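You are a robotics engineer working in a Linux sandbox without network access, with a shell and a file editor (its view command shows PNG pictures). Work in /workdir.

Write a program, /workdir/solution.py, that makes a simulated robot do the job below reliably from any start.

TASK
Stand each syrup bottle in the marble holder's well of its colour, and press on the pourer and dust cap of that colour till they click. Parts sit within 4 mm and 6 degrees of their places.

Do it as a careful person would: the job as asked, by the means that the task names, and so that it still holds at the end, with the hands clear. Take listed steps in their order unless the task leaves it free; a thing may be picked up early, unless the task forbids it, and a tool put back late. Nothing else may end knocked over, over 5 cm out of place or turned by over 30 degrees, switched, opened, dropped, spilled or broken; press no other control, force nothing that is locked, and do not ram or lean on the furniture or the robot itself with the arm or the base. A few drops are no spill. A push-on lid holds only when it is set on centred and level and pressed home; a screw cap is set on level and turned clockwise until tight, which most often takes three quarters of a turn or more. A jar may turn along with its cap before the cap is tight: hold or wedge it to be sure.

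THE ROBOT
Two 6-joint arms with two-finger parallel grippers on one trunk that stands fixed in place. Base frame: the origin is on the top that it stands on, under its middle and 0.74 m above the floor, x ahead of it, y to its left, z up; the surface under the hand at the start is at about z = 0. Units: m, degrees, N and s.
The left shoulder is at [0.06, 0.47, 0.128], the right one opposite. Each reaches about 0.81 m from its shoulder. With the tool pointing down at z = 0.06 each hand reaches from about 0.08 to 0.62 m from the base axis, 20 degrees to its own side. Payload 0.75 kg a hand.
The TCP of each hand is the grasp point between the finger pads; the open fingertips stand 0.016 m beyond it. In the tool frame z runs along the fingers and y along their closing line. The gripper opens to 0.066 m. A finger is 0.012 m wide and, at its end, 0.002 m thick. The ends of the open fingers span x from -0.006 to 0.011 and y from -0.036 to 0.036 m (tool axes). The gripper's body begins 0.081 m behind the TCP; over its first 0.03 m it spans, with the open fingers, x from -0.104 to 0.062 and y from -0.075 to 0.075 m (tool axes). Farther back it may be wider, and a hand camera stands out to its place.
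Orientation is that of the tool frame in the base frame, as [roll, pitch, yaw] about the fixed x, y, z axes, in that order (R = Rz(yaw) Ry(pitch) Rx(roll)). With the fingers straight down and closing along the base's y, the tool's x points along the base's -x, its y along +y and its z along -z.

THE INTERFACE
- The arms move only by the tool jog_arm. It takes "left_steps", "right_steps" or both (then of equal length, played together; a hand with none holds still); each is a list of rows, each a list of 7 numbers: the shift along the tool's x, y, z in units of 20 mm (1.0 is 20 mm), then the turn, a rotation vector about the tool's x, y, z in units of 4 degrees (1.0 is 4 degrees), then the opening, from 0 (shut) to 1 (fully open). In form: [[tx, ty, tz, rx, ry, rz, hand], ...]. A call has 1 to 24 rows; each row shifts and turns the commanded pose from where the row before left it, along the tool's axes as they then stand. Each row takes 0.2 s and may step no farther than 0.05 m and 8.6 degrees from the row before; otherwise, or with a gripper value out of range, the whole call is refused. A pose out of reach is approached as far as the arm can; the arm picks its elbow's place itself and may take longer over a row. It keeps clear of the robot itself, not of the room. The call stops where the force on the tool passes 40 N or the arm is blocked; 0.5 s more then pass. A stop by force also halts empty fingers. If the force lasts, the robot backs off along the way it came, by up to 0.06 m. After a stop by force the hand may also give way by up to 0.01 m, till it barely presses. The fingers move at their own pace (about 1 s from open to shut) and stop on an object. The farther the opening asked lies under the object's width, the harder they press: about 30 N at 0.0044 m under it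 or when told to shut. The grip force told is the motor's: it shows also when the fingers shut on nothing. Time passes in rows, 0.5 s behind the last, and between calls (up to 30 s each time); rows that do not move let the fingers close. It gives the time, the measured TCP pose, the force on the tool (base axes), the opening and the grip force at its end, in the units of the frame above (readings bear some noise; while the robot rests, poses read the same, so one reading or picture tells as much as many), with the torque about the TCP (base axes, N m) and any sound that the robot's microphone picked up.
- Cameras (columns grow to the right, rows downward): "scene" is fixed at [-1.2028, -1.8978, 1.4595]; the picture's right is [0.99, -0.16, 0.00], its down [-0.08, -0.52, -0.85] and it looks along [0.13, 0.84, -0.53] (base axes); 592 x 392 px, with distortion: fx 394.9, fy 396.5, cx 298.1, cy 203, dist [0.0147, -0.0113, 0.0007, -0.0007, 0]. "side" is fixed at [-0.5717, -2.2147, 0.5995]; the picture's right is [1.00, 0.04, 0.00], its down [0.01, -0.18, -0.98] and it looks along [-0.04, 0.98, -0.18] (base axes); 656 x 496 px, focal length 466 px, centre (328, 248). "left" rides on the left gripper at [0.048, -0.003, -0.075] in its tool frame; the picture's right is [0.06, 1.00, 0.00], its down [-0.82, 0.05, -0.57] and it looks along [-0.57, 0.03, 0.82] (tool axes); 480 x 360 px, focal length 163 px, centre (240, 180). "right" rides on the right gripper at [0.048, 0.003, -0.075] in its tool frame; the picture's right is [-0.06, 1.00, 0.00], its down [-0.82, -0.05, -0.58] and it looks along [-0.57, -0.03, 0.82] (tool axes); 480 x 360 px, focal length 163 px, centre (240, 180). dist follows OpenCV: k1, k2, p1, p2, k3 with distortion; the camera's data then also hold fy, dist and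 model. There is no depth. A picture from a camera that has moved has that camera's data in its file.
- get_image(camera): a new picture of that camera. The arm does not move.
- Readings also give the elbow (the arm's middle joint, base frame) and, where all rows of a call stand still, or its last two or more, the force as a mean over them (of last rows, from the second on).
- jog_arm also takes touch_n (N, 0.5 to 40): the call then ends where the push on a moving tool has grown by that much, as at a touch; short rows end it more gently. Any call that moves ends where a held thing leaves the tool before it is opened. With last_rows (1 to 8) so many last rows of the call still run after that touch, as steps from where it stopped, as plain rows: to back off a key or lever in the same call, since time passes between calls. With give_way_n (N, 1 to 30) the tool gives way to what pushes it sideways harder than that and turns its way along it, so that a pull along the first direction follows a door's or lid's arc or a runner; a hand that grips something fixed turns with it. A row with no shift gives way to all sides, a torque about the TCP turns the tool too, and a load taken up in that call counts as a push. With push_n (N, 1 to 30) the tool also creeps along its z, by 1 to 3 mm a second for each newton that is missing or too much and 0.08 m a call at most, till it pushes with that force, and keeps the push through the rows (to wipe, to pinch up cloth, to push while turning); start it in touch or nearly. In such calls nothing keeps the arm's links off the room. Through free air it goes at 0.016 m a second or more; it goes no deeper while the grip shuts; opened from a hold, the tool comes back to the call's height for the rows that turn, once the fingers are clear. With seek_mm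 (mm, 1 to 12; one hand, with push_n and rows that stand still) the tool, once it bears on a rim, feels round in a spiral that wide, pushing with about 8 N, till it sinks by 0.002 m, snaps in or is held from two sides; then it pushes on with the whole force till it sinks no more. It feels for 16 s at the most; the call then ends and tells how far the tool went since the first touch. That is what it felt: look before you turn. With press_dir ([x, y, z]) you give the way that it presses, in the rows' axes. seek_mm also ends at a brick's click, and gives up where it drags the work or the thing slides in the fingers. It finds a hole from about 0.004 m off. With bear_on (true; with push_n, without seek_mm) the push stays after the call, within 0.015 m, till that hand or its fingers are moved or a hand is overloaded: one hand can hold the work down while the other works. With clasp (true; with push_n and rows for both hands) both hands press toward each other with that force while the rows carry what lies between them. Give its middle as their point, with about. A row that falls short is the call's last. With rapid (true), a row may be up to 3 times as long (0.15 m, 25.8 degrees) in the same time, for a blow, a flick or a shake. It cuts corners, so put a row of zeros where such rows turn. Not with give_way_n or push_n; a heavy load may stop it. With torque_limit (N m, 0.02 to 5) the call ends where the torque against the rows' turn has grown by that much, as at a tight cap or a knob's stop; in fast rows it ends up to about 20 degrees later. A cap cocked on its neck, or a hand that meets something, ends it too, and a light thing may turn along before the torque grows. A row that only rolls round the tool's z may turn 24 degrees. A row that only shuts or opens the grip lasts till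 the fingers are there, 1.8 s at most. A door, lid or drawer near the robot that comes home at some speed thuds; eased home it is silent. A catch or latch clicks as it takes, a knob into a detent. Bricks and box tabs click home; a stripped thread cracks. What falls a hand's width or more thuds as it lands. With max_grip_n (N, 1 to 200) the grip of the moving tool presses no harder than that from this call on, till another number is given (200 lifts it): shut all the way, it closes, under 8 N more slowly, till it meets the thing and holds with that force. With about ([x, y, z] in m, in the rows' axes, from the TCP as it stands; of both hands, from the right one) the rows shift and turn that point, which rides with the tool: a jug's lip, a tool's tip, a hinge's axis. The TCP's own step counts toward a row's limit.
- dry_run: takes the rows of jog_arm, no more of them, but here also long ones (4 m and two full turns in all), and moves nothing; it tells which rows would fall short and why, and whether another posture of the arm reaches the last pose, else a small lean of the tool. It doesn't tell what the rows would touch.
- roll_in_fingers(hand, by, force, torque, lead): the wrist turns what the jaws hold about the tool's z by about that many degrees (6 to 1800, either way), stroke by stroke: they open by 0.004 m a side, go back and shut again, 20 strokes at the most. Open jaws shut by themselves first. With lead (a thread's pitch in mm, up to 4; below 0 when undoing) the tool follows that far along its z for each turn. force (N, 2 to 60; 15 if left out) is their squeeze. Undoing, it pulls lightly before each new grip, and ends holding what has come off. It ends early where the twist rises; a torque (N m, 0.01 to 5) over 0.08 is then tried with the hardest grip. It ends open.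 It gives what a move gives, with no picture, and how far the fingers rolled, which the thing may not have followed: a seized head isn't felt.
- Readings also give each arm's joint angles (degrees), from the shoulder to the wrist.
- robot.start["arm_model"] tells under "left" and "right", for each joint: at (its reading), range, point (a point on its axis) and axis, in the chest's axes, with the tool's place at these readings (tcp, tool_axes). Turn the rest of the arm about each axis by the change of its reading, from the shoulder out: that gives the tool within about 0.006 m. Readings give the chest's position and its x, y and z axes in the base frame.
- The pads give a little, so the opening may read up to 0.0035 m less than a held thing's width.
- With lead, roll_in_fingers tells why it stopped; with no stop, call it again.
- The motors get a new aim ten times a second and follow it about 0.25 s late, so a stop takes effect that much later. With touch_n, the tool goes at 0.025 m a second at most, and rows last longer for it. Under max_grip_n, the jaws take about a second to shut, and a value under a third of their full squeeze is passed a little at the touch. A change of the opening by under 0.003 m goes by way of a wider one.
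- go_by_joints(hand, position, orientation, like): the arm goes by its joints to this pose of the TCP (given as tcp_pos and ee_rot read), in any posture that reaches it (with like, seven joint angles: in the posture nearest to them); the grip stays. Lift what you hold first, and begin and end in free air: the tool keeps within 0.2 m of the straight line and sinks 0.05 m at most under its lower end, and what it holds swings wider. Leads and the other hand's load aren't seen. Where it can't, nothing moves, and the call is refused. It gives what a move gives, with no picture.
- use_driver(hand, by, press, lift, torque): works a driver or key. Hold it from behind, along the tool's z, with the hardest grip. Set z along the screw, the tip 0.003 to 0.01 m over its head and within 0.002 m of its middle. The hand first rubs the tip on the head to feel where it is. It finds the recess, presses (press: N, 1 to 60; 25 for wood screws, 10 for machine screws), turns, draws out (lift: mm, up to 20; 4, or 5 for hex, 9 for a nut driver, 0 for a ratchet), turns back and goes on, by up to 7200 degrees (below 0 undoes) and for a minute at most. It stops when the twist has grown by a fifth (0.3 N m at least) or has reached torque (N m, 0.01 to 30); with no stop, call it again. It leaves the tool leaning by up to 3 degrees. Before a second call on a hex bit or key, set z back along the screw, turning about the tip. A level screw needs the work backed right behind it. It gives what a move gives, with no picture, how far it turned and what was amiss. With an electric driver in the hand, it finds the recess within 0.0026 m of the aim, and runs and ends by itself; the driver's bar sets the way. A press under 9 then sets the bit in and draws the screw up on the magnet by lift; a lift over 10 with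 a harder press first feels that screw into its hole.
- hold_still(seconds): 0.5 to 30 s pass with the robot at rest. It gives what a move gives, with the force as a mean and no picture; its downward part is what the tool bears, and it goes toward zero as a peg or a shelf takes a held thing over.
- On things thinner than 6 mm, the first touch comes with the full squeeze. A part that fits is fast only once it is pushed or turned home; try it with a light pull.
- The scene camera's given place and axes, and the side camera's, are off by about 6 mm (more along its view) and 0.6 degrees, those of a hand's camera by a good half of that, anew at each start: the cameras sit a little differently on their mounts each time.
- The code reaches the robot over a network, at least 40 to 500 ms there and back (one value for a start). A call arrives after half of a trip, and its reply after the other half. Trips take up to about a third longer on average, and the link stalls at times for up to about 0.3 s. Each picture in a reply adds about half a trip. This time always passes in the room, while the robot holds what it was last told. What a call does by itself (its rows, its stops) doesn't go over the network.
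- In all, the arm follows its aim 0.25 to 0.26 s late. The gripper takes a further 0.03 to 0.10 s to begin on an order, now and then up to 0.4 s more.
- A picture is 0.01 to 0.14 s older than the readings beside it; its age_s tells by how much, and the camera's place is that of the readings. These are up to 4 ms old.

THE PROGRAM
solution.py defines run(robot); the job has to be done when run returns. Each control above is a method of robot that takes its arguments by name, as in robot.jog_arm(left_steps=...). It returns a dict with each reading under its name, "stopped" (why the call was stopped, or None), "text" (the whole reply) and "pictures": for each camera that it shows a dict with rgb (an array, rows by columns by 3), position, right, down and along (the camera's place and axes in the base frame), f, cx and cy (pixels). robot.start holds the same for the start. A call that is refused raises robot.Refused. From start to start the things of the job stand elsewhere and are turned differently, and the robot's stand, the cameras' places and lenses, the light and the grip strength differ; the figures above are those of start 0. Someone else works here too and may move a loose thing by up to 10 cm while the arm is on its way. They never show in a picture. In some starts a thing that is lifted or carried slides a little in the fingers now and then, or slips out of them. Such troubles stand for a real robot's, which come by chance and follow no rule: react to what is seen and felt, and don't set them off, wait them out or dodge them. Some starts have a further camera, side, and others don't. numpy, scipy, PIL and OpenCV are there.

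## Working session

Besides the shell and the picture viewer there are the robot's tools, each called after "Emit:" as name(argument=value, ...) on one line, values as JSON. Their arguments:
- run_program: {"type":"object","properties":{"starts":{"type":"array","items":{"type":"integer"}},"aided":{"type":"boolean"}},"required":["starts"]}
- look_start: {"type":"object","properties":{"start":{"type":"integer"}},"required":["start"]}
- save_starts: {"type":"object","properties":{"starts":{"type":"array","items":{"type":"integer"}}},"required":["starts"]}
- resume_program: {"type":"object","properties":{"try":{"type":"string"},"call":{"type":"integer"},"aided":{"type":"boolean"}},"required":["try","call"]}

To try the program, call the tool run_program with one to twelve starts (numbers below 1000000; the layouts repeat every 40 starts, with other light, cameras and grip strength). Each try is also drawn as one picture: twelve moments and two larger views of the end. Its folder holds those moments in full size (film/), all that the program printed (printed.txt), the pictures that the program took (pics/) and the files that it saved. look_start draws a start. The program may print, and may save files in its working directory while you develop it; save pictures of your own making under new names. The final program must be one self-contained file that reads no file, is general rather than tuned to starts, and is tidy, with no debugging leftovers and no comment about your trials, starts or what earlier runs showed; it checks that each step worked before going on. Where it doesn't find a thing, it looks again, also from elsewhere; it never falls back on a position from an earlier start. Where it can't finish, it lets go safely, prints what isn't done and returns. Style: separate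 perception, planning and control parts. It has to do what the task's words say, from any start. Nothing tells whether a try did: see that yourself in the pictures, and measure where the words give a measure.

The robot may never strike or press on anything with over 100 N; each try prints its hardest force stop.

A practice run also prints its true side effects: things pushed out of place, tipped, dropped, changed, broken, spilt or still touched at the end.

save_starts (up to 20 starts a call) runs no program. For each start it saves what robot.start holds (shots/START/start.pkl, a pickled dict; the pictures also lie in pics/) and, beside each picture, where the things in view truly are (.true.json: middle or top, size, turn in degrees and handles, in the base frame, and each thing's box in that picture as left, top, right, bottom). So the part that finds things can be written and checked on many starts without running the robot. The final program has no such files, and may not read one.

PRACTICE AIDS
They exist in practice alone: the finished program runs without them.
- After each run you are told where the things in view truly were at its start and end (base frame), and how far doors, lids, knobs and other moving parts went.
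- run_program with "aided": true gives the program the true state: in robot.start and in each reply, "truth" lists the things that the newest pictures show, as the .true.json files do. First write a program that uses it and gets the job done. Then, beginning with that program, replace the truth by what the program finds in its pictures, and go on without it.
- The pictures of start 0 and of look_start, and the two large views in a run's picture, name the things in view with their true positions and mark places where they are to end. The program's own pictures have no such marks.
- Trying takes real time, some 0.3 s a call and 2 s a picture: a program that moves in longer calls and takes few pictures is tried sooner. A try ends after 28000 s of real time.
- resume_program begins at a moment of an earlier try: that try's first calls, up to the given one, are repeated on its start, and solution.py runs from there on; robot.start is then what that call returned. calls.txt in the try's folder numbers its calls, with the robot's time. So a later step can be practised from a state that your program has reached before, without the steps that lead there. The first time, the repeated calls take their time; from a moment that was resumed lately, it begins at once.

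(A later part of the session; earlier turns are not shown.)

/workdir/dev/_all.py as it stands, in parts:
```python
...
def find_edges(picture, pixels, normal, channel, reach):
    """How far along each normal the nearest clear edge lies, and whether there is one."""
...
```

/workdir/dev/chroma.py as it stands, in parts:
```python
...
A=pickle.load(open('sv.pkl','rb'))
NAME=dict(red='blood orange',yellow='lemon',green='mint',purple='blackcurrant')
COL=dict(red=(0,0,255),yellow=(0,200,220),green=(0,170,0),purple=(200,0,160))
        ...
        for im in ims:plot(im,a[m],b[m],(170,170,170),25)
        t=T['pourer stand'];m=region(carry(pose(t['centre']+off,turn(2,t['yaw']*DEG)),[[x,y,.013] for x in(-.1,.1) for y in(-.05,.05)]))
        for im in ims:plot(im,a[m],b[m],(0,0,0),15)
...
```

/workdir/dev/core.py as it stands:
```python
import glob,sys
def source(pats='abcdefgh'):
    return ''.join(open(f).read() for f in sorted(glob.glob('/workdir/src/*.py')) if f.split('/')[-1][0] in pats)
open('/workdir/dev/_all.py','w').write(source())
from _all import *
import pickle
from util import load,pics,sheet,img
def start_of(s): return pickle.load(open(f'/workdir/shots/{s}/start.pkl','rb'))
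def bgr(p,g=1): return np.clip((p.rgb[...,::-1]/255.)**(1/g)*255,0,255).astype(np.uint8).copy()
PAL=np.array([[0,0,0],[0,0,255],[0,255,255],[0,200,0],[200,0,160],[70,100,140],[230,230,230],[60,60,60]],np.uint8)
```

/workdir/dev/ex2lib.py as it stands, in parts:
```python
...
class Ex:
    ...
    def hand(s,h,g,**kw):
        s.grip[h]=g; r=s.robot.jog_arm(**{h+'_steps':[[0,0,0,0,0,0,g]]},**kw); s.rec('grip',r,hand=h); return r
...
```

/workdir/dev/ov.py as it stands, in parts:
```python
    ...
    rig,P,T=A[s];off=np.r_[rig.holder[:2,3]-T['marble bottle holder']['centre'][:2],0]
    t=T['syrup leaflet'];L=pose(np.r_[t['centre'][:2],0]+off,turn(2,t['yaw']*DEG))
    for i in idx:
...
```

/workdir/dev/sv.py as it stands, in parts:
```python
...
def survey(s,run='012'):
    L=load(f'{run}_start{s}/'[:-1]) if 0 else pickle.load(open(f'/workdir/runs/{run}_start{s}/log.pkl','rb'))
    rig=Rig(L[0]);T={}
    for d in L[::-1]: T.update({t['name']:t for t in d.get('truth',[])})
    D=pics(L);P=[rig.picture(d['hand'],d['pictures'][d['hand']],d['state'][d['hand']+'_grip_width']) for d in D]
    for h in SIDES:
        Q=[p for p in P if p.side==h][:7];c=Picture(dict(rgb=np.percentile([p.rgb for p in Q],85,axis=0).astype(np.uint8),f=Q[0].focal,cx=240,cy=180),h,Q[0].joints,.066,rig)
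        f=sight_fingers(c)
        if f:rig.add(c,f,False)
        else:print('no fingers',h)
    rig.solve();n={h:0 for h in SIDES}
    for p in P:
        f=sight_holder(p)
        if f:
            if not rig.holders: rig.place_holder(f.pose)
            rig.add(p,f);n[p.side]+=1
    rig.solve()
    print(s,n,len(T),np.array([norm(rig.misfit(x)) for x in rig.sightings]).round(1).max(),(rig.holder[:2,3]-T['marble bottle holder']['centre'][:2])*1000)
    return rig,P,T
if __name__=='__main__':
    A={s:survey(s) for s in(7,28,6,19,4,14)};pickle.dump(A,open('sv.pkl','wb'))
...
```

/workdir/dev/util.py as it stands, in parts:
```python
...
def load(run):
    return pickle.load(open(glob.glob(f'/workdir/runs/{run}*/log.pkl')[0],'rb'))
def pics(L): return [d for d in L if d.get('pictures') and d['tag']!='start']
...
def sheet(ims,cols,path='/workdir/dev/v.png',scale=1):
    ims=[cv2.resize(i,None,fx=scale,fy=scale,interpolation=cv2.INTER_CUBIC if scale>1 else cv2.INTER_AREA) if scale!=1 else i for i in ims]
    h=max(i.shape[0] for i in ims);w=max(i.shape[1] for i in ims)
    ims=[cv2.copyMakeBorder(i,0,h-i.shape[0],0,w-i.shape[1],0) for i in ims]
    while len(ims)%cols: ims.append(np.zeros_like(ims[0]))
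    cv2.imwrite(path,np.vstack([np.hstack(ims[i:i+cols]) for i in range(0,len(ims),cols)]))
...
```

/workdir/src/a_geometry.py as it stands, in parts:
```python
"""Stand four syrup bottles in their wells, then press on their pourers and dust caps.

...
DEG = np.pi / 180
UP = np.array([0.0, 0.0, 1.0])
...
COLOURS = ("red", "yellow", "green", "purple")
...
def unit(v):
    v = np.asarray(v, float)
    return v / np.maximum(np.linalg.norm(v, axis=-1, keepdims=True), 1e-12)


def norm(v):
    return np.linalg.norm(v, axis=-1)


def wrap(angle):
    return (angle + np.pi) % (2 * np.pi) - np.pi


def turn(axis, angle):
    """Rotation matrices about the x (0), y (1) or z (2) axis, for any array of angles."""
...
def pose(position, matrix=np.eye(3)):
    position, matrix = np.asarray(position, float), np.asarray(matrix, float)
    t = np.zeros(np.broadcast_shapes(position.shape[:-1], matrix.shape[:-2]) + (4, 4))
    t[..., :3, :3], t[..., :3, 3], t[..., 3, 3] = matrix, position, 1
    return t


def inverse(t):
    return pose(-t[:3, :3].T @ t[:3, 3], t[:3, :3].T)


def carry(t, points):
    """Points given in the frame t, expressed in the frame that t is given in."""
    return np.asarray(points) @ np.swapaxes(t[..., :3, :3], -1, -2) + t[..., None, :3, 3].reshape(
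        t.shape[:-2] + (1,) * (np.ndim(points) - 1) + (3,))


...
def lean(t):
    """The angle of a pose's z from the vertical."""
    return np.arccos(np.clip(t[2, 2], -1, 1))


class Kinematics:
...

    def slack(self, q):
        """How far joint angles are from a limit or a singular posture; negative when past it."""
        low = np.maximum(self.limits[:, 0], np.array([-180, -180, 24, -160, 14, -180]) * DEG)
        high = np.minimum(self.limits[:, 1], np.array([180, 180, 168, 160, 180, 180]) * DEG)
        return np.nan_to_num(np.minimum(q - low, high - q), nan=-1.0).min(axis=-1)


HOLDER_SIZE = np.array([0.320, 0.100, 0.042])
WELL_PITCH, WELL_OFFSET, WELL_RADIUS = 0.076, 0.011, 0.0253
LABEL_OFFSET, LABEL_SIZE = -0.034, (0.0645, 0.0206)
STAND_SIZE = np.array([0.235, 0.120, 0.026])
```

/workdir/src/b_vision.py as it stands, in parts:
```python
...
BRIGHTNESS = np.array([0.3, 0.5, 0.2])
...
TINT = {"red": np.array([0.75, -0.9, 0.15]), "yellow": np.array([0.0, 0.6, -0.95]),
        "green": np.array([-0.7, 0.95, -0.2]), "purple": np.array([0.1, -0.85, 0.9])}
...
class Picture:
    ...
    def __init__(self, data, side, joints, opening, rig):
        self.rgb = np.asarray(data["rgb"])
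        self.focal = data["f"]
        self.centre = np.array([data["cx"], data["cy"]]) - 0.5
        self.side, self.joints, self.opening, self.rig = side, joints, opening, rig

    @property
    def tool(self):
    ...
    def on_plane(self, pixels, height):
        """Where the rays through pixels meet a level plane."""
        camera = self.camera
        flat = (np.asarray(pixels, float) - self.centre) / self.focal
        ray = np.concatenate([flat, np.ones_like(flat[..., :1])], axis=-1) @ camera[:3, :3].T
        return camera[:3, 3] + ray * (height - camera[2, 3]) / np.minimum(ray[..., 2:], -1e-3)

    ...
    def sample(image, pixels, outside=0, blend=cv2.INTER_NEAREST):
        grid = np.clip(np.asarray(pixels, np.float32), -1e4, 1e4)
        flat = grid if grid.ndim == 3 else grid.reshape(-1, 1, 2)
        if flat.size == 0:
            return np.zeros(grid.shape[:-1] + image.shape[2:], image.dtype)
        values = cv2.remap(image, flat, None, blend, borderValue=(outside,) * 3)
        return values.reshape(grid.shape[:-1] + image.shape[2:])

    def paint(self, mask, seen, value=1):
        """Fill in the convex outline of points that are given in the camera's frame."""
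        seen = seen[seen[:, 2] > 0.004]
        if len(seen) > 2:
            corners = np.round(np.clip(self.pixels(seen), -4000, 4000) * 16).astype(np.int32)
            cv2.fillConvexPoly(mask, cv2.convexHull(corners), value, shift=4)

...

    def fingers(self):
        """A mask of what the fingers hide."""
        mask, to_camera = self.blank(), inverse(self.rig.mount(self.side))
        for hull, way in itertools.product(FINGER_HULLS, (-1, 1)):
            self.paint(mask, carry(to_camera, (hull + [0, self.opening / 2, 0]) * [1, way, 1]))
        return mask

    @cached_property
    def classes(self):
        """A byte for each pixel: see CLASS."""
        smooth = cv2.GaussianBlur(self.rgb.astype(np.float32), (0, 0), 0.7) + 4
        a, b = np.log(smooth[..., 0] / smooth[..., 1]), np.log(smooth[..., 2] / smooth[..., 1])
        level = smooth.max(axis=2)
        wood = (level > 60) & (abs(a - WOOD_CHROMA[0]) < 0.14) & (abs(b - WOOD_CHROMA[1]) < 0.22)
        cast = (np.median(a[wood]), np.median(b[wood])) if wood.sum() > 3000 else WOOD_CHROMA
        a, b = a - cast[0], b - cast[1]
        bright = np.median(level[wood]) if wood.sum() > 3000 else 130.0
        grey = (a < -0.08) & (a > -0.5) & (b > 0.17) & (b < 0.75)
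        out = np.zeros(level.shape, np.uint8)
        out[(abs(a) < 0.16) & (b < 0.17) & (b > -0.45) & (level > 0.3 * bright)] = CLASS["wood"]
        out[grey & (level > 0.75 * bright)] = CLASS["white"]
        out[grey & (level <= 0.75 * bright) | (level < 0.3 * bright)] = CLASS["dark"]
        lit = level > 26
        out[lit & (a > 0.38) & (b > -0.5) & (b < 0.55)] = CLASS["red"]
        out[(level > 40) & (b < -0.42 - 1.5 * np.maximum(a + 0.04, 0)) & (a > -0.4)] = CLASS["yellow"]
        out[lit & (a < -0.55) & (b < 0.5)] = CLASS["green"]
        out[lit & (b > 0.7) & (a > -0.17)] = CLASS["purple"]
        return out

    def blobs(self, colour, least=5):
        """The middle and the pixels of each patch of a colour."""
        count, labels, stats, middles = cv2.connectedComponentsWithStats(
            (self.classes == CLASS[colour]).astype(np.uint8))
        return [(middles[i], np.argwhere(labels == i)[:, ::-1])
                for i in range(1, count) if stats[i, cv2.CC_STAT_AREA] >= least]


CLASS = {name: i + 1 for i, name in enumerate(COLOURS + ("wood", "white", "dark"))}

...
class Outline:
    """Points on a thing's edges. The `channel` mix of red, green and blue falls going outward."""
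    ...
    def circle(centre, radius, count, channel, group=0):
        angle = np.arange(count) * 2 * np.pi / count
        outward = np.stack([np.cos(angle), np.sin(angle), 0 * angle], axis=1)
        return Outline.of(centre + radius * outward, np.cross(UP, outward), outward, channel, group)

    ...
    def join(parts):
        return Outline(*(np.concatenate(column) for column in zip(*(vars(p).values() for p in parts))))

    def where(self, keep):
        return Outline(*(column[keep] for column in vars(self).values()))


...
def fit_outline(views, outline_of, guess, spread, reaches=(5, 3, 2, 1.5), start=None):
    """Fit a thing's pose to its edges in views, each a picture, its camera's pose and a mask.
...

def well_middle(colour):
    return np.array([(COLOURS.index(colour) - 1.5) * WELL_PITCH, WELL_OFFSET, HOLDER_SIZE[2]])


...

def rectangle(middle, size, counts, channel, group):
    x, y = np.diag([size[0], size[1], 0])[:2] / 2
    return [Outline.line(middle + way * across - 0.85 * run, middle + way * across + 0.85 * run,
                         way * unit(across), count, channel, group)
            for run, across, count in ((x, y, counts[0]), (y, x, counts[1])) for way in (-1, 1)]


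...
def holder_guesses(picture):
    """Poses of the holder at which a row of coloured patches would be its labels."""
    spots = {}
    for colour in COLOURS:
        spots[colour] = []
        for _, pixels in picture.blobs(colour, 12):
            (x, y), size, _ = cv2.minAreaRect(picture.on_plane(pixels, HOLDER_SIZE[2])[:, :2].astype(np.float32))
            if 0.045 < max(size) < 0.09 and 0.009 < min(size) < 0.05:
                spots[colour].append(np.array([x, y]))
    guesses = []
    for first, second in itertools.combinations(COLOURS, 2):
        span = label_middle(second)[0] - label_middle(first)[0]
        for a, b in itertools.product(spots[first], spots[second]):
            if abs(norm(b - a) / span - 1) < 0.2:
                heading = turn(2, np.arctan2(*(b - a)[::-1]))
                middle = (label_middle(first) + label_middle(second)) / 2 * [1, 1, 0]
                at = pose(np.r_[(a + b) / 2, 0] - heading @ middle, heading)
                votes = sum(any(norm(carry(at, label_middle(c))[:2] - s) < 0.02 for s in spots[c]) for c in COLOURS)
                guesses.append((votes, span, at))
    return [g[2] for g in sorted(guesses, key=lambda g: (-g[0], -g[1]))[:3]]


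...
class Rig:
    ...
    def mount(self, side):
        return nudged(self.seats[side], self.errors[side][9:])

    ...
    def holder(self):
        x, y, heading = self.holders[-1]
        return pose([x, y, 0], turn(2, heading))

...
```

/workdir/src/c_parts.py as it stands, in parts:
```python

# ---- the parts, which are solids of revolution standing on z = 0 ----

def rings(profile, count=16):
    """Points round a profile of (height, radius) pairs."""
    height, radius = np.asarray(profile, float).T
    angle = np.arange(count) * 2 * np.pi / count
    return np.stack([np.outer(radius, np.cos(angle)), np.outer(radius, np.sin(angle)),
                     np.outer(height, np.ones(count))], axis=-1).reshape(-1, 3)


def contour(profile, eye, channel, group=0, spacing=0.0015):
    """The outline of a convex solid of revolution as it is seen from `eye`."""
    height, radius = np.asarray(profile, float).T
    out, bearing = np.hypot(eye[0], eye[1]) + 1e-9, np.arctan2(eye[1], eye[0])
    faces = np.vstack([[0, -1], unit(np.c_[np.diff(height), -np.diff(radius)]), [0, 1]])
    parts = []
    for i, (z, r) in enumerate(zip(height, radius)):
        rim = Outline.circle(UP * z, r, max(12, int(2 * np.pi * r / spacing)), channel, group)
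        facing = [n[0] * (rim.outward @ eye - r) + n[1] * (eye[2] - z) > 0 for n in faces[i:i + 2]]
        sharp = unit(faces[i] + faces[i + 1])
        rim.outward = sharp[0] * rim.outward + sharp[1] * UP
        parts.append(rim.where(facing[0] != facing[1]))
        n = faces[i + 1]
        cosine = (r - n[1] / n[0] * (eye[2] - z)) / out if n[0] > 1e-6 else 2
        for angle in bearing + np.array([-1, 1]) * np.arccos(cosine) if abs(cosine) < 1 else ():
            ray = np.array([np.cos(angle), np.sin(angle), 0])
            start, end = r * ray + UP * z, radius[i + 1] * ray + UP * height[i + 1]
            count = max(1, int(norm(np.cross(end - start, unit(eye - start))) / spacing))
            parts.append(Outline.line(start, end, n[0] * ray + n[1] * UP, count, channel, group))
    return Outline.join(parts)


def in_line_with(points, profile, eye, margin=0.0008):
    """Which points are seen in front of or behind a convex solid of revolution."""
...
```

```bash
cd /workdir; python - <<'E'
s=open('src/a_geometry.py').read()
s=s[:s.index("    def slack")]+'''    def slack(self, q):
        """How far joint angles are from a limit or a singular posture; negative when past it."""
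        low = np.maximum(self.limits[:, 0] + 3 * DEG, np.array([-180, -180, 30, -160, 14, -180]) * DEG)
        high = np.minimum(self.limits[:, 1] - 3 * DEG, np.array([180, 180, 160, 160, 180, 180]) * DEG)
        out = self.upper * np.sin(q[..., 1] + self.crank) + self.fore * np.sin(q[..., 1] + q[..., 2])
        slack = np.minimum(np.minimum(q - low, high - q).min(axis=-1), (out - 0.11) / self.fore)
        return np.nan_to_num(slack, nan=-1.0)


HOLDER_SIZE = np.array([0.320, 0.100, 0.042])
WELL_PITCH, WELL_OFFSET, WELL_RADIUS, WELL_DEPTH = 0.076, 0.011, 0.0253, 0.028
LABEL_OFFSET, LABEL_SIZE = -0.034, (0.0645, 0.0206)
STAND_SIZE = np.array([0.235, 0.120, 0.026])
LEAFLET_SIZE, LEAFLET_SETBACK = np.array([0.420, 0.193, 0.265]), 0.135


def well_middle(colour):
    return np.array([(COLOURS.index(colour) - 1.5) * WELL_PITCH, WELL_OFFSET, HOLDER_SIZE[2]])


def label_middle(colour):
    return well_middle(colour) + [0, LABEL_OFFSET - WELL_OFFSET, 0]


def corners(size):
    """The corners of a box that stands on z = 0."""
    return np.array(list(itertools.product((-0.5, 0.5), (-0.5, 0.5), (0, 1)))) * size


def rings(profile, count=16):
    """Points round a profile of (height, radius) pairs."""
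    height, radius = np.asarray(profile, float).T
    angle = np.arange(count) * 2 * np.pi / count
    return np.stack([np.outer(radius, np.cos(angle)), np.outer(radius, np.sin(angle)),
                     np.outer(height, np.ones(count))], axis=-1).reshape(-1, 3)


@dataclass(frozen=True)
class Shape:
    """A solid of revolution that stands on z = 0, as convex profiles of (height, radius) pairs."""
    name: str
    solids: tuple
    tinted: tuple      # the profiles that bear the part's colour
    hold: float        # the height at which it is gripped
    width: float       # the opening that the gripper then reads
    weight: float      # in newtons
    seat: float        # the height of its foot, when home, over the foot of the thing that takes it
    travel: float      # how far it slides in on its way home

    @property
    def height(self):
        return self.solids[-1][-1][0]

    @property
    def radius(self):
        return max(r for solid in self.solids for _, r in solid)

    @property
    def heart(self):
        """The middle of the coloured piece."""
        return UP * (self.tinted[0][0][0] + self.tinted[0][-1][0]) / 2


CORK = ((0.0, 0.0068), (0.016, 0.0075))
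COLLAR = ((0.016, 0.0131), (0.0285, 0.0131), (0.031, 0.0071))
BOSS = ((0.031, 0.0065), (0.040, 0.0065))
SPOUT = ((0.040, 0.0035), (0.062, 0.0025))
THIMBLE = ((0.0, 0.0077), (0.0245, 0.0077), (0.027, 0.0053))
BODY = ((0.0, 0.024), (0.085, 0.024), (0.104, 0.0115))
NECK = ((0.104, 0.0115), (0.125, 0.0115))
SYRUP = ((0.008, 0.021), (0.036, 0.024), (0.076, 0.024), (0.083, 0.022))
BORE, BAND = 0.0085, (0.039, 0.073)

BOTTLE = Shape("bottle", (BODY, NECK), (SYRUP,), 0.115, 0.0245, 1.7, HOLDER_SIZE[2] - WELL_DEPTH, WELL_DEPTH)
POURER = Shape("pourer", (CORK, COLLAR, BOSS, SPOUT), (COLLAR, BOSS), 0.0232, 0.0253, 0.1, 0.109, 0.016)
CAP = Shape("dust cap", (THIMBLE,), (THIMBLE,), 0.016, 0.0139, 0.0, 0.040, 0.022)
SHAPES = (BOTTLE, POURER, CAP)


@dataclass(eq=False)
class Part:
    shape: Shape
    colour: str
    base: "Part" = None      # the part that it goes on
    pose: np.ndarray = None  # None while it is in a hand or not found
    done: bool = False

    def __str__(self):
        return f"{self.colour} {self.shape.name}"
'''
open('src/a_geometry.py','w').write(s)

s=open('src/b_vision.py').read()
s=s[:s.index("def well_middle")]+s[s.index("def rectangle"):]
old=s[s.index("        grey = (a < -0.08)"):s.index("        return out\n")]
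new='''        off = 0.88 * a + 0.47 * b  # wood and all greys lie along a line; this is the distance from it
        grey = (abs(off) < 0.17) & (b > 0.17)
        out = np.zeros(level.shape, np.uint8)
        out[(abs(off) < 0.12) & (b < 0.17) & (b > -0.42)] = CLASS["wood"]
        out[grey & (level > 0.75 * bright)] = CLASS["white"]
        out[grey & (level <= 0.75 * bright) | (level < 0.3 * bright)] = CLASS["dark"]
        clear = off * np.minimum(1, level / 45)
        out[(clear > 0.24) & (b < 0.42) & (a > 0.2)] = CLASS["red"]
        out[(clear > 0.17) & (b >= 0.42)] = CLASS["purple"]
        out[(clear < -0.2) & (a < -0.3)] = CLASS["green"]
        out[(level > 40) & (a >= -0.3) & ((off < -0.085) & (b < -0.08) | (b < -0.5) & (a < 0.3))] = CLASS["yellow"]
'''
s=s.replace(old,new)
s=s.replace('''        self.side, self.joints, self.opening, self.rig = side, joints, opening, rig
''','''        self.side, self.joints, self.opening, self.rig = side, joints, opening, rig
        self.held = None  # the shape in the hand and its pose in the tool frame
''')
s=s.replace('''    @cached_property
    def classes''','''    def hand(self):
        """A mask of what the fingers and the thing in them hide."""
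        mask = self.fingers()
        if self.held:
            shape, grip = self.held
            for solid in shape.solids:
                self.paint(mask, carry(inverse(self.rig.mount(self.side)) @ grip, rings(solid)))
        return mask

    @cached_property
    def classes''')
old=s[s.index("    def blobs"):s.index("CLASS = {")]
new='''    def blobs(self, colour, least, hidden=0):
        """The pixels of each patch of a colour."""
        patches = cv2.morphologyEx(((self.classes == CLASS[colour]) & (hidden == 0)).astype(np.uint8),
                                   cv2.MORPH_CLOSE, np.ones((3, 3)))
        count, labels, stats, _ = cv2.connectedComponentsWithStats(patches)
        largest = sorted(range(1, count), key=lambda i: -stats[i, cv2.CC_STAT_AREA])[:12]
        return [np.argwhere(labels == i)[:, ::-1] for i in largest if stats[i, cv2.CC_STAT_AREA] >= least]


'''
s=s.replace(old,new).replace("for _, pixels in picture.blobs(colour, 12):","for pixels in picture.blobs(colour, 12):")
open('src/b_vision.py','w').write(s)

s=open('src/c_parts.py').read()
s=s[:s.index("def rings")]+s[s.index("def contour"):]
s=s.replace("which are solids of revolution standing on z = 0","whose outlines depend on where they are seen from")
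s+='''

def bottle_outline(colour, eye):
    """The sides and the border lines of the label, and the mouth, which shows dark from above."""
    low, high = BAND
    label = contour(((low, BOTTLE.radius), (high, BOTTLE.radius)), eye, TINT[colour], spacing=0.002)
    parts = [label.where(abs(label.tangent[:, 2]) > 0.9)]
    for height, way in ((low, -1), (high, 1)):
        rim = Outline.circle(UP * height, BOTTLE.radius, 48, TINT[colour], 1)
        parts.append(rim.where((rim.outward * unit(eye - rim.points)).sum(axis=1) > 0.35))
        parts[-1].outward[:] = way * UP
    if unit(eye - UP * BOTTLE.height)[2] > 0.4:
        parts += [Outline.circle(UP * BOTTLE.height, NECK[-1][1], 40, -BRIGHTNESS, 2),
                  Outline.circle(UP * BOTTLE.height, BORE, 30, BRIGHTNESS, 3)]
    return Outline.join(parts)


def pourer_outline(colour, eye):
    parts = []
    for solid, channel, group, others in ((COLLAR, TINT[colour], 0, (BOSS, SPOUT)),
                                          (BOSS, TINT[colour], 0, (COLLAR, SPOUT)),
                                          (CORK, -BRIGHTNESS, 1, (COLLAR,))):
        edge = contour(solid, eye, channel, group, spacing=0.001 if group == 0 else 0.002)
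        parts.append(edge.where(~np.any([in_line_with(edge.points, other, eye) for other in others], axis=0)))
    return Outline.join(parts)


def cap_outline(colour, eye):
    return contour(THIMBLE, eye, TINT[colour], spacing=0.001)


def outline_of(part):
    draw = {BOTTLE: bottle_outline, POURER: pourer_outline, CAP: cap_outline}[part.shape]
    return lambda eye: draw(part.colour, eye)


def likeness(picture, camera, hidden, part, at, play=0.004):
    """How well a patch of the part's colour fills its silhouette, and how much this view counts."""
    relative = inverse(camera) @ at
    heart = carry(relative, part.shape.heart)
    if heart[2] < 0.03 or (abs(picture.pixels(heart) - picture.centre) > picture.centre).any():
        return 0.0, 0.0
    solids = part.shape.tinted + ((CORK,) if part.shape is POURER else ())
    clouds = [picture.pixels(carry(relative, rings(solid, 12))) for solid in solids]
    low, high = np.vstack(clouds).min(axis=0), np.vstack(clouds).max(axis=0)
    if (high - low).max() > 400:
        return 0.0, 0.0
    shift, rim = int(np.ceil(play * picture.focal / heart[2])), 2 + int(0.2 * (high - low).min())
    origin = np.floor(low) - rim
    width, height = (high - origin).astype(int) + rim + 2
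    model = np.zeros((height, width), np.uint8)
    for value, cloud in reversed(list(enumerate(clouds))):
        cv2.fillConvexPoly(model, cv2.convexHull(np.round((cloud - origin) * 16).astype(np.int32)),
                           1 if value < len(part.shape.tinted) else 2, shift=4)
    grid = np.dstack(np.meshgrid(np.arange(-shift, width + shift), np.arange(-shift, height + shift))) + origin
    known, classes = picture.sample(hidden, grid, outside=1) == 0, picture.sample(picture.classes, grid)

    def overlap(found, drawn):
        return cv2.matchTemplate((found & known).astype(np.float32), drawn.astype(np.float32), cv2.TM_CCORR)

    coloured, body = classes == CLASS[part.colour], model == 1
    shared, visible = overlap(coloured, body), overlap(known, body)
    around = cv2.dilate(body.astype(np.uint8), np.ones((2 * rim + 1,) * 2)) > 0
    score = shared / np.maximum(visible + overlap(coloured, around) - shared, 0.4 * body.sum() + 1)
    if part.shape is POURER:
        cork = overlap(known, model == 2)
        score *= 1 - 0.4 * (cork - overlap(classes == CLASS["dark"], model == 2)) / (cork + 0.15 * body.sum() + 1)
    share = visible[shift, shift] / max(body.sum(), 1)
    sharpness = min(1.0, 2 * part.shape.radius * picture.focal / norm(heart) / 12)
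    return float(score.max()), float(np.clip(2 * share - 0.8, 0, 1)) * sharpness
'''
open('src/c_parts.py','w').write(s)
E
cat > src/d_scene.py <<'E'


# ---- the scene: where the holder, the furniture and the parts are ----

def box_distance(points, at, size):
    """Signed distances from a box that stands on the z = 0 of its pose."""
    beyond = abs(carry(inverse(at), points) - UP * size[2] / 2) - np.asarray(size) / 2
    return norm(np.maximum(beyond, 0)) + np.minimum(beyond.max(axis=-1), 0)


class TableMap:
    """What the pictures show at each spot of the table."""

    CELL, LOW, HIGH = 0.005, np.array([-0.2, -0.8]), np.array([0.85, 0.8])

    def __init__(self, pictures):
        x, y = np.meshgrid(*(np.arange(a, b, self.CELL) for a, b in zip(self.LOW, self.HIGH)), indexing="ij")
        self.spots = np.dstack([x, y, 0 * x])
        self.floor, self.raised = (self.shares(pictures, height) for height in (0, STAND_SIZE[2]))

    def shares(self, pictures, height):
        """The share of the views in which each spot at this height shows as wood, white or dark."""
        views = []
        for picture in pictures:
            camera = picture.camera
            seen = carry(inverse(camera), self.spots + UP * height)
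            pixels = picture.pixels(seen)
            clear = picture.sample(cv2.dilate(picture.hand(), np.ones((9, 9))), pixels, outside=1) == 0
            clear &= (seen[..., 2] > 0.02) & (norm(seen) < 2.5 * camera[2, 3])
            views.append(np.where(clear, picture.sample(picture.classes, pixels), 255))
        count = np.maximum((np.array(views) != 255).sum(axis=0), 1)
        return {name: (np.array(views) == CLASS[name]).sum(axis=0) / count for name in ("wood", "white", "dark")}

    def bare(self, margin):
        """The spots with nothing but table round them."""
        wood = (self.floor["wood"] > 0.4).astype(np.uint8)
        return self.spots[cv2.distanceTransform(wood, cv2.DIST_L2, 3) * self.CELL > margin]

    def rectangle(self, evidence, size, headings, open_back=False):
        """The pose at which a rectangle best covers the evidence while its border avoids it."""
        reach = int(norm(size[:2]) / 2 / self.CELL) + 6
        offsets = self.CELL * np.dstack(np.meshgrid(*[np.arange(-reach, reach + 1)] * 2, indexing="ij"))
        best = (0.35, None)
        for heading in headings:
            local = offsets @ turn(2, heading)[:2, :2]
            beyond = (abs(local) - size[:2] / 2).max(axis=-1)
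            kernel = np.clip(-beyond / self.CELL * 2, -1, 1) * (beyond < 0.015) * np.where(beyond > -0.015, 1, 0.4)
            kernel *= local[..., 1] < 0 if open_back else 1
            score = cv2.filter2D(evidence.astype(np.float32), -1, kernel / abs(kernel).sum(),
                                 borderType=cv2.BORDER_CONSTANT)
            if score.max() > best[0]:
                best = (score.max(), pose(self.spots.reshape(-1, 3)[score.argmax()], turn(2, heading)))
        return best[1]

    def stand(self):
        wood = np.maximum(self.floor["wood"], self.raised["wood"])
        evidence = np.clip(self.raised["dark"] - 3 * wood - 2 * self.raised["white"], -1, 1)
        return self.rectangle(evidence, STAND_SIZE, np.arange(0, 180, 2) * DEG)

    def leaflet(self):
        evidence = np.clip(np.minimum(2 * self.floor["white"], 1) - 3 * self.floor["wood"], -1, 1)
        return self.rectangle(evidence, LEAFLET_SIZE, np.arange(-130, -50, 1.5) * DEG, open_back=True)


class Scene:
    UPRIGHT = np.r_[0.008, 0.008, 0.003, [0.02 * DEG] * 3]

    def __init__(self):
        self.holder = self.stand = self.leaflet = self.table = None
        self.parts = []
        for colour in COLOURS:
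            base = None
            for shape in SHAPES:
                base = Part(shape, colour, base)
                self.parts.append(base)

    def map_table(self, pictures):
        self.table = TableMap(pictures)
        self.stand, self.leaflet = self.table.stand(), self.table.leaflet()

    def home(self, part):
        """The pose in which a part is to end."""
        if part.base is None:
            return pose(carry(self.holder, well_middle(part.colour)) - UP * WELL_DEPTH)
        return pose(part.base.pose[:3, 3] + UP * part.shape.seat)

    def blocks(self):
        """The poses and sizes of the things that parts may stand on."""
        return [(at, size) for at, size in ((self.holder, HOLDER_SIZE), (self.stand, STAND_SIZE)) if at is not None]

    def placed(self, but=()):
        return [part for part in self.parts if part.pose is not None and part not in but]

    def paint_part(self, picture, mask, part):
        for solid in part.shape.solids:
            picture.paint(mask, carry(inverse(picture.camera) @ part.pose, rings(solid)))

    def view(self, picture, point, but=()):
        """A picture with its camera's pose and a mask of what may hide a point from it."""
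        camera, mask = picture.camera, picture.hand()
        eye = camera[:3, 3]
        for part in self.placed(but):
            if norm(carry(part.pose, UP * part.shape.height / 2) - eye) < norm(point - eye):
                self.paint_part(picture, mask, part)
        for at, size in self.blocks():
            if box_distance(np.linspace(eye, point, 60), at, size).min() < -0.003:
                picture.paint(mask, carry(inverse(camera) @ at, corners(size)))
        return picture, camera, mask

    def colour_view(self, picture, part):
        """A picture with its camera's pose and a mask of what else may show the part's colour."""
        camera, mask = picture.camera, picture.hand()
        for other in self.placed(but=[part]):
            if other.colour == part.colour:
                self.paint_part(picture, mask, other)
        x, y = np.diag([LABEL_SIZE[0] + 0.004, LABEL_SIZE[1] + 0.012, 0])[:2] / 2
        label = label_middle(part.colour) + np.array([x + y, x - y, y - x, -x - y])
        picture.paint(mask, carry(inverse(camera) @ self.holder, np.vstack([label, label[1::2] * [1, 1, 0]])))
        if self.leaflet is not None:
            u, v = np.meshgrid(np.linspace(-0.5, 0.5, 9), np.linspace(0.03, 1, 9))
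            face = np.dstack([u * LEAFLET_SIZE[0], v * LEAFLET_SETBACK - LEAFLET_SIZE[1] / 2, v * LEAFLET_SIZE[2]])
            picture.paint(mask, carry(inverse(camera) @ self.leaflet, face.reshape(-1, 3)))
        return picture, camera, cv2.dilate(mask, np.ones((3, 3)))

    def supports(self, spot, play=0.012):
        """The heights at which a thing may rest at a spot."""
        heights = [0.0]
        for at, size in self.blocks():
            beyond = (abs(carry(inverse(at), spot)[:2]) - size[:2] / 2).max()
            if beyond < play:
                heights = [size[2]] + heights * (beyond > -play)
        return heights

    def guesses(self, part, view):
        """The poses of a part that its colour's patches in one view suggest."""
        picture, camera, hidden = view
        shape, found = part.shape, []
        lying = [turn(2, heading) @ turn(1, np.pi / 2) for heading in np.arange(0, 360, 30) * DEG]
        for pixels in picture.blobs(part.colour, 10, hidden):
            for height, attitudes in itertools.product((0.0, STAND_SIZE[2], HOLDER_SIZE[2]), ([np.eye(3)], lying)):
                rise = shape.heart[2] if len(attitudes) == 1 else shape.radius
                heart = picture.on_plane(pixels.mean(axis=0), height + rise)
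                area = len(pixels) * (carry(inverse(camera), heart)[2] / picture.focal) ** 2
                if (height in self.supports(heart) and 0.25 < area / shape.radius ** 2 < 16
                        and (heart[:2] > TableMap.LOW).all() and (heart[:2] < TableMap.HIGH).all()):
                    poses = [pose(heart - attitude @ shape.heart, attitude) for attitude in attitudes]
                    score, at = max(((likeness(*view, part, at)[0], at) for at in poses), key=lambda s: s[0])
                    if score > 0.3:
                        found.append((score, at))
        return found

    def search(self, part, pictures):
        """The likeliest pose of a part in the pictures and its score, or None and zero."""
        views = [self.colour_view(picture, part) for picture in pictures]
        guesses = sorted((g for view in views for g in self.guesses(part, view)), key=lambda g: -g[0])
        tried, best = [], (None, 0.0)
        for _, at in guesses:
            if len(tried) < 14 and not any(norm((at - t)[:3, 3]) < 0.004 and at[:3, 2] @ t[:3, 2] > 0.9 for t in tried):
                tried.append(at)
                scores, weights = np.array([likeness(*view, part, at) for view in views]).T
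                score = weights @ (scores - 0.35) * (1 if lean(at) < 0.1 else 0.9)
                if score > max(best[1], 0.12):
                    best = (at, score)
        return best

    def measure(self, part, pictures, guess, spread=None, reaches=(6, 4, 3, 2, 1.5)):
        """Fit a resting part to its edges in the pictures."""
        if spread is None:
            spread = self.UPRIGHT if lean(guess) < 0.5 else np.r_[self.UPRIGHT[:3], 3 * DEG, 3 * DEG, 20 * DEG]
        views = [self.view(picture, carry(guess, part.shape.heart), but=[part]) for picture in pictures]
        return fit_outline(views, outline_of(part), guess, spread, reaches)

    def find(self, parts, pictures):
        """Give poses to as many of the parts as the pictures show, the plainest first."""
        wanted = list(parts)
        for part in wanted:
            part.pose = None
        while wanted:
            found = {part: self.search(part, pictures) for part in wanted}
            wanted = [part for part in wanted if found[part][0] is not None]
            for colour in COLOURS:
                rivals = [part for part in wanted if part.colour == colour]
                if rivals:
                    part = max(rivals, key=lambda p: found[p][1])
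                    near = sorted(pictures, key=lambda p: -np.prod(likeness(*self.colour_view(p, part), part, found[part][0])))
                    fit = self.measure(part, near[:3], found[part][0], reaches=(3, 2, 1.5))
                    part.pose = fit.pose if fit.quality > 0.45 else found[part][0]
                    wanted.remove(part)
E
cd dev; cat > det.py <<'E'
from core import *
from sv import survey
import time,sys
NAME=dict(red='blood orange',yellow='lemon',green='mint',purple='blackcurrant')
def tname(p):return NAME[p.colour]+' syrup bottle' if p.shape is BOTTLE else str(p)
if __name__=='__main__':
  A={}
  for s in (7,28,6,19,4,14):
    rig,P,T=A[s]=survey(s);off=np.r_[rig.holder[:2,3]-T['marble bottle holder']['centre'][:2],0]
    S=Scene();S.holder=rig.holder;t0=time.time();S.map_table(P);t1=time.time();S.find(S.parts,P);t2=time.time()
    o='  %.1fs %.1fs '%(t1-t0,t2-t1)
    for at,n in((S.stand,'pourer stand'),(S.leaflet,'syrup leaflet')):
        o+=' none' if at is None else ' %s %.0f'%(((at[:2,3]-off[:2]-T[n]['centre'][:2])*1000).round(),wrap(2*(np.arctan2(at[1,0],at[0,0])-T[n]['yaw']*DEG))/2/DEG)
    print(o)
    print('  ',*['%s%s:%s'%(p.colour[0],p.shape.name[0],'none' if p.pose is None else ','.join('%d'%v for v in((carry(p.pose,UP*p.shape.height/2)-off-T[tname(p)]['centre'])*1000).round())+('L' if lean(p.pose)>.5 else '')) for p in S.parts])
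  pickle.dump(A,open('sv.pkl','wb'))
E
python det.py
```

```text
7 {'left': 9, 'right': 9} 15 2.2 [-0.66 -0.66]Traceback (most recent call last):
  File "/workdir/dev/det.py", line 10, in <module>
    S=Scene();S.holder=rig.holder;t0=time.time();S.map_table(P);t1=time.time();S.find(S.parts,P);t2=time.time()
                                                                               ~~~~~~^^^^^^^^^^^
  File "/workdir/dev/_all.py", line 916, in find
    found = {part: self.search(part, pictures) for part in wanted}
                   ~~~~~~~~~~~^^^^^^^^^^^^^^^^
  File "/workdir/dev/_all.py", line 892, in search
    guesses = sorted((g for view in views for g in self.guesses(part, view)), key=lambda g: -g[0])
  File "/workdir/dev/_all.py", line 892, in <genexpr>
    guesses = sorted((g for view in views for g in self.guesses(part, view)), key=lambda g: -g[0])
                                                   ~~~~~~~~~~~~^^^^^^^^^^^^
  File "/workdir/dev/_all.py", line 881, in guesses
    if (height in self.supports(heart) and 0.25 < area / shape.radius ** 2 < 16
                  ~~~~~~~~~~~~~^^^^^^^
  File "/workdir/dev/_all.py", line 868, in supports
    heights = [size[2]] + heights * (beyond > -play)
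                          ~~~~~~~~^~~~~~~~~~~~~~~~~~
TypeError: can't multiply sequence by non-int of type 'numpy.bool'
```

```bash
cd /workdir; sed -i 's/heights = \[size\[2\]\] + heights \* (beyond > -play)/heights = [size[2]] + (heights if beyond > -play else [])/' src/d_scene.py; cd dev; python det.py
```

```text
7 {'left': 9, 'right': 9} 15 2.2 [-0.66 -0.66]
  1.6s 42.7s  [-0. -1.] 0 [ 6. -1.] 0
   rb:-1,-1,1 rp:0,-1,2 rd:0,0,0 yb:0,0,-2 yp:0,-1,2 yd:0,0,0 gb:1,1,-2 gp:0,1,-1 gd:0,0,1 pb:-1,-2,-2 pp:0,0,2L pd:-1,0,0
28 {'left': 8, 'right': 5} 15 5.0 [ 7.14 -2.69]
  1.6s 28.6s  [-8. -7.] 0 [-2. -5.] -1
   rb:4,-3,-2 rp:-10,-2,1 rd:-8,0,0 yb:8,-7,2 yp:-6,-4,0 yd:-5,0,-2 gb:3,-6,0 gp:-5,-3,-1L gd:-7,0,1 pb:3,-2,-5 pp:-3,0,0 pd:-7,-1,1
6 {'left': 8, 'right': 7} 15 2.6 [ 1.34 -0.57]
  1.3s 29.8s  [2. 1.] 0 [ 6. -3.] 1
   rb:0,-2,0 rp:-1,-1,1 rd:0,-1,1 yb:0,-4,-1 yp:0,0,2 yd:0,0,2 gb:0,-1,-1 gp:0,0,-2 gd:-1,1,1 pb:-1,-1,1 pp:0,-1,0 pd:-1,0,2
19 {'left': 8, 'right': 9} 15 2.6 [3.07 0.36]
  1.3s 22.0s  [-1. -4.] 0 [4. 1.] 1
   rb:-1,1,-4 rp:1,1,6 rd:1,0,4 yb:-1,-2,-3 yp:1,1,-1 yd:0,0,0 gb:6,0,-1 gp:-193,187,8L gd:191,-184,-26 pb:-1,-1,-2 pp:1,-1,1 pd:1,0,3
4 {'left': 8, 'right': 8} 15 5.1 [1.6  0.97]
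  1.0s 25.4s  [3. 0.] 0 [5. 6.] -0
   rb:-2,1,1 rp:1,1,4 rd:-1,0,8 yb:-1,0,0 yp:-1,1,1 yd:2,2,0 gb:-1,0,-2 gp:1,3,2 gd:1,-1,-1 pb:-1,-2,2 pp:-1,1,5 pd:-1,0,9
14 {'left': 7, 'right': 9} 15 2.9 [ 2.34 -0.77]
  1.3s 29.7s  [-4.  2.] -1 [4. 1.] -1
   rb:2,1,-1 rp:-1,2,1L rd:-2,0,-1 yb:1,0,0 yp:-1,-1,0 yd:-1,0,-1 gb:1,0,0 gp:0,0,1 gd:-2,0,-1 pb:2,-1,1 pp:-3,0,-1 pd:-3,0,1
```

```bash
cd /workdir; python - <<'E'
s=open('src/d_scene.py').read()
s=s[:s.index("    def guesses")]+'''    def guesses(self, part, views):
        """The poses of a part that the patches of its colour suggest, the likeliest first."""
        shape, found = part.shape, []
        lying = [turn(2, heading) @ turn(1, np.pi / 2) for heading in np.arange(0, 360, 40) * DEG]
        patches = [(view, pixels) for view in views for pixels in view[0].blobs(part.colour, 10, view[2])]
        for (view, pixels), height, attitudes in itertools.product(
                sorted(patches, key=lambda p: -len(p[1])), (0.0, STAND_SIZE[2], HOLDER_SIZE[2]), ([np.eye(3)], lying)):
            picture, camera, _ = view
            heart = picture.on_plane(pixels.mean(axis=0), height + (shape.radius if attitudes is lying else shape.heart[2]))
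            area = len(pixels) * (carry(inverse(camera), heart)[2] / picture.focal) ** 2
            known = any(score > 0.55 and norm(heart - spot) < 0.004 and kind is attitudes for score, _, spot, kind in found)
            if (not known and height in self.supports(heart) and 0.7 < area / shape.radius ** 2 < 16
                    and (heart[:2] > TableMap.LOW).all() and (heart[:2] < TableMap.HIGH).all()):
                poses = [pose(heart - attitude @ shape.heart, attitude) for attitude in attitudes]
                found.append(max(((likeness(*view, part, at)[0], at, heart, attitudes) for at in poses), key=lambda g: g[0]))
        return [at for score, at, _, _ in sorted(found, key=lambda g: -g[0])[:16] if score > 0.3]

    def candidates(self, part, pictures):
        """Poses at which the pictures agree that a part may be: each with its score and best pictures."""
        views, found = [self.colour_view(picture, part) for picture in pictures], []
        for at in self.guesses(part, views):
            scores, weights = np.array([likeness(*view, part, at) for view in views]).T
            score = weights @ (scores - 0.35) * (1 if lean(at) < 0.1 else 0.85)
            if score > 0.12:
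                found.append((score, at, [pictures[i] for i in np.argsort(-scores * weights)[:3] if weights[i] > 0]))
        return found

    def measure(self, part, pictures, guess, spread=None, reaches=(6, 4, 3, 2, 1.5)):
        """Fit a resting part to its edges in the pictures."""
        if spread is None:
            spread = self.UPRIGHT if lean(guess) < 0.5 else np.r_[self.UPRIGHT[:3], 3 * DEG, 3 * DEG, 20 * DEG]
        views = [self.view(picture, carry(guess, part.shape.heart), but=[part]) for picture in pictures]
        return fit_outline(views, outline_of(part), guess, spread, reaches)

    def find(self, parts, pictures):
        """Give poses to as many of the parts as the pictures show, each patch to one part only."""
        for part in parts:
            part.pose = None
        for colour in COLOURS:
            rivals = [part for part in parts if part.colour == colour]

            def worth(choice):
                hearts = [carry(c[1], part.shape.heart) for part, c in zip(rivals, choice) if c]
                clash = any(norm((a - b)[:2]) < 0.025 for a, b in itertools.combinations(hearts, 2))
                return -1 if clash else sum(np.sqrt(c[0]) for c in choice if c)

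            options = [self.candidates(part, pictures) + [None] for part in rivals]
            for part, choice in zip(rivals, max(itertools.product(*options), key=worth)):
                if choice:
                    fit = self.measure(part, choice[2], choice[1], reaches=(3, 2, 1.5))
                    part.pose = fit.pose if fit.quality > 0.45 else choice[1]
'''
s=s.replace("([np.eye(3)], lying)):\n            picture","(upright, lying)):\n            picture").replace("        lying = [turn(2, heading) @","        upright = [np.eye(3)]\n        lying = [turn(2, heading) @")
open('src/d_scene.py','w').write(s)
E
cd dev; python det.py
```

```text
7 {'left': 9, 'right': 9} 15 2.2 [-0.66 -0.66]
  0.9s 9.9s  [-0. -1.] 0 [ 6. -1.] 0
   rb:-1,-1,1 rp:0,-1,2 rd:-1,1,1 yb:0,0,-2 yp:0,-1,2 yd:0,0,0 gb:1,1,-2 gp:0,1,-2 gd:0,0,1 pb:-1,-2,-2 pp:0,0,2L pd:-1,0,0
28 {'left': 8, 'right': 5} 15 5.0 [ 7.14 -2.69]
  0.9s 8.0s  [-8. -7.] 0 [-2. -5.] -1
   rb:2,-4,0 rp:-10,-2,1 rd:-8,0,0 yb:8,-7,2 yp:-6,-4,0 yd:-5,0,-2 gb:3,-6,0 gp:-5,-3,-1L gd:-7,0,1 pb:3,-2,-5 pp:-3,-1,1 pd:-7,-1,2
6 {'left': 8, 'right': 7} 15 2.6 [ 1.34 -0.57]
  0.8s 10.3s  [2. 1.] 0 [ 6. -3.] 1
   rb:0,-2,0 rp:-1,-1,1 rd:0,-1,1 yb:0,-2,-2 yp:0,0,2 yd:0,0,2 gb:0,-1,-1 gp:0,0,-2 gd:-1,1,1 pb:-1,-1,1 pp:0,0,0 pd:-1,0,2
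19 {'left': 8, 'right': 9} 15 2.6 [3.07 0.36]
  0.8s 7.0s  [-1. -4.] 0 [4. 1.] 1
   rb:0,0,-2 rp:1,1,6 rd:1,0,4 yb:-1,-4,-3 yp:1,1,0 yd:0,0,0 gb:6,0,-1 gp:1,1,2 gd:0,0,2 pb:-1,-1,-2 pp:1,-1,1 pd:1,0,4
4 {'left': 8, 'right': 8} 15 5.1 [1.6  0.97]
  0.8s 8.3s  [3. 0.] 0 [5. 6.] -0
   rb:-2,1,1 rp:1,1,4 rd:-1,0,8 yb:-1,0,0 yp:-1,1,1 yd:2,2,0 gb:-1,0,-2 gp:1,3,2 gd:1,-1,-1 pb:0,1,1 pp:-1,1,5 pd:-1,0,9
14 {'left': 7, 'right': 9} 15 2.9 [ 2.34 -0.77]
  0.8s 7.7s  [-4.  2.] -1 [4. 1.] -1
   rb:1,7,-4 rp:-1,2,0L rd:-2,0,-1 yb:1,0,0 yp:-1,-1,0 yd:-1,0,-1 gb:1,0,0 gp:0,-1,1 gd:-2,0,-1 pb:2,-1,1 pp:-3,0,-1 pd:-3,0,1
```

```bash
cd /workdir/dev; cat > ovl.py <<'E'
from core import *
def overlay(view,part,at,size=150,zoom=2.4,label=''):
    p,cam,hid=view;rel=inverse(cam)@at;o=outline_of(part)(inverse(rel)[:3,3]);seen=carry(rel,o.points);px=p.pixels(seen)
    c=p.pixels(carry(rel,UP*part.shape.height*.55));h=size/2
    M=np.array([[zoom,0,-(c[0]-h*.75)*zoom],[0,zoom,-(c[1]-h)*zoom]]);a=cv2.warpAffine(bgr(p,1.5),M,(int(size*zoom*.75),int(size*zoom)),flags=cv2.INTER_CUBIC)
    vis=p.sample(cv2.dilate(hid,np.ones((5,5))),px,1)==0
    pl=np.cross(seen,o.tangent@rel[:3,:3].T);pl*=np.sign((pl*(o.outward@rel[:3,:3].T)).sum(1))[:,None];n=unit(pl[:,:2])
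    m,ok=find_edges(p,px,n,o.channel,1.5)
    for q,v,k,e in zip(px@M[:,:2].T+M[:,2],vis,ok,m):
        if v:cv2.circle(a,tuple((q*16).astype(int)),14,(0,255,255) if k and abs(e)<.7 else (255,0,255),-1,cv2.LINE_AA,4)
    cv2.putText(a,label,(3,14),0,.45,(255,255,255));g=vis&ok
    return a,o.where(g),(m*seen[:,2]/p.focal*1000)[g]
E
cat > dims3.py <<'E'
from ovl import *
rig=pickle.load(open('rig3.pkl','rb'));S=Scene();S.holder=rig.holder;off=np.r_[rig.holder[:2,3]-[.289,.063],0]
part={(p.colour,p.shape):p for p in S.parts};out=[]
def P(run,i):
    d=pics(load(run))[i];return rig.picture(d['hand'],d['pictures'][d['hand']],d['state'][d['hand']+'_grip_width'])
for c,sh,xyz,Q,show in(('purple',POURER,(.499,-.383,0),[P('007',i) for i in range(4)],(0,1)),('green',CAP,(.294,-.177,.026),[P('007',i) for i in range(4,8)],(1,)),
        ('green',BOTTLE,(.487,.33,0),[P('007',i) for i in range(8,13)],(0,1,4)),('yellow',BOTTLE,(.132,.156,0),[P('008',i) for i in(0,1)],(0,1)),
        ('yellow',BOTTLE,(.302,.1,.014),[P('010',i) for i in(4,5)],()),('yellow',POURER,(.133,-.205,0),[P('010',i) for i in(1,2)],(1,)),('yellow',CAP,(.327,-.264,.026),[P('010',i) for i in(9,10)],(1,))):
    p=part[c,sh];g=pose(xyz+off);f=S.measure(p,Q,g,np.r_[.008,.008,.006,[1e-4]*3]);print(p,(f.pose-g)[:3,3]*1000,f.matched,f.expected,np.sqrt(np.diag(np.linalg.inv(f.information[:3,:3])))*1000)
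    R={}
    for i,q in enumerate(Q):
        a,o,m=overlay((q,q.camera,q.fingers()),p,f.pose,150 if sh is BOTTLE else 100,2.4 if sh is BOTTLE else 3.6)
        if i in show:out.append(a)
        for x,t,e,gr in zip(o.points,o.tangent,m,o.group):R.setdefault(('side' if abs(t[2])>.3 else 'z%.1f'%(x[2]*1000),round(np.hypot(*x[:2])*1000) if abs(t[2])<=.3 else int(gr)+round(np.hypot(*x[:2])*100)*10),[]).append(e)
    print('    ',*['%s/%d:%.2f(%d)'%(*k,np.median(v),len(v)) for k,v in sorted(R.items()) if len(v)>7])
sheet(out,5)
E
python dims3.py
```

```text
purple pourer [-4.69 -0.73  2.16] 107 436 [0.15 0.05 0.11]
     side/10:-0.12(74) side/11:0.24(12) z16.0/13:-0.66(40) z28.5/13:-0.60(46) z40.0/6:0.19(8)
green dust cap [-2.03  0.2  -2.05] 141 326 [0.11 0.15 0.16]
     side/10:0.09(81) z0.0/8:0.05(44) z24.5/8:-0.05(36) z27.0/5:0.08(11)
green bottle [-0.66 -0.85  0.88] 117 310 [0.11 0.07 0.12]
     side/20:-0.37(30) z125.0/8:0.36(53) z125.0/11:0.47(9) z125.0/12:0.53(59) z73.0/24:-0.40(10)
yellow bottle [-1.05  0.62  0.59] 78 150 [0.09 0.18 0.28]
     side/20:-0.47(10) z125.0/8:-0.17(44) z125.0/12:0.13(55)
yellow bottle [-0.02 -1.91  0.22] 120 183 [0.11 0.18 0.22]
     side/20:0.01(21) z125.0/8:0.61(48) z125.0/11:0.64(9) z125.0/12:0.40(61) z73.0/24:0.02(15)
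yellow pourer [-1.45 -0.   -0.6 ] 109 178 [0.08 0.19 0.17]
     side/10:0.05(16) z0.0/7:0.18(18) z16.0/13:0.03(58) z28.5/13:0.02(35) z40.0/6:0.33(14)
yellow dust cap [-4.21 -1.33  0.42] 73 140 [0.21 0.15 0.21]
     side/10:-0.26(36) z0.0/8:-0.19(23) z24.5/8:-0.54(20) z27.0/5:-0.06(14)
```

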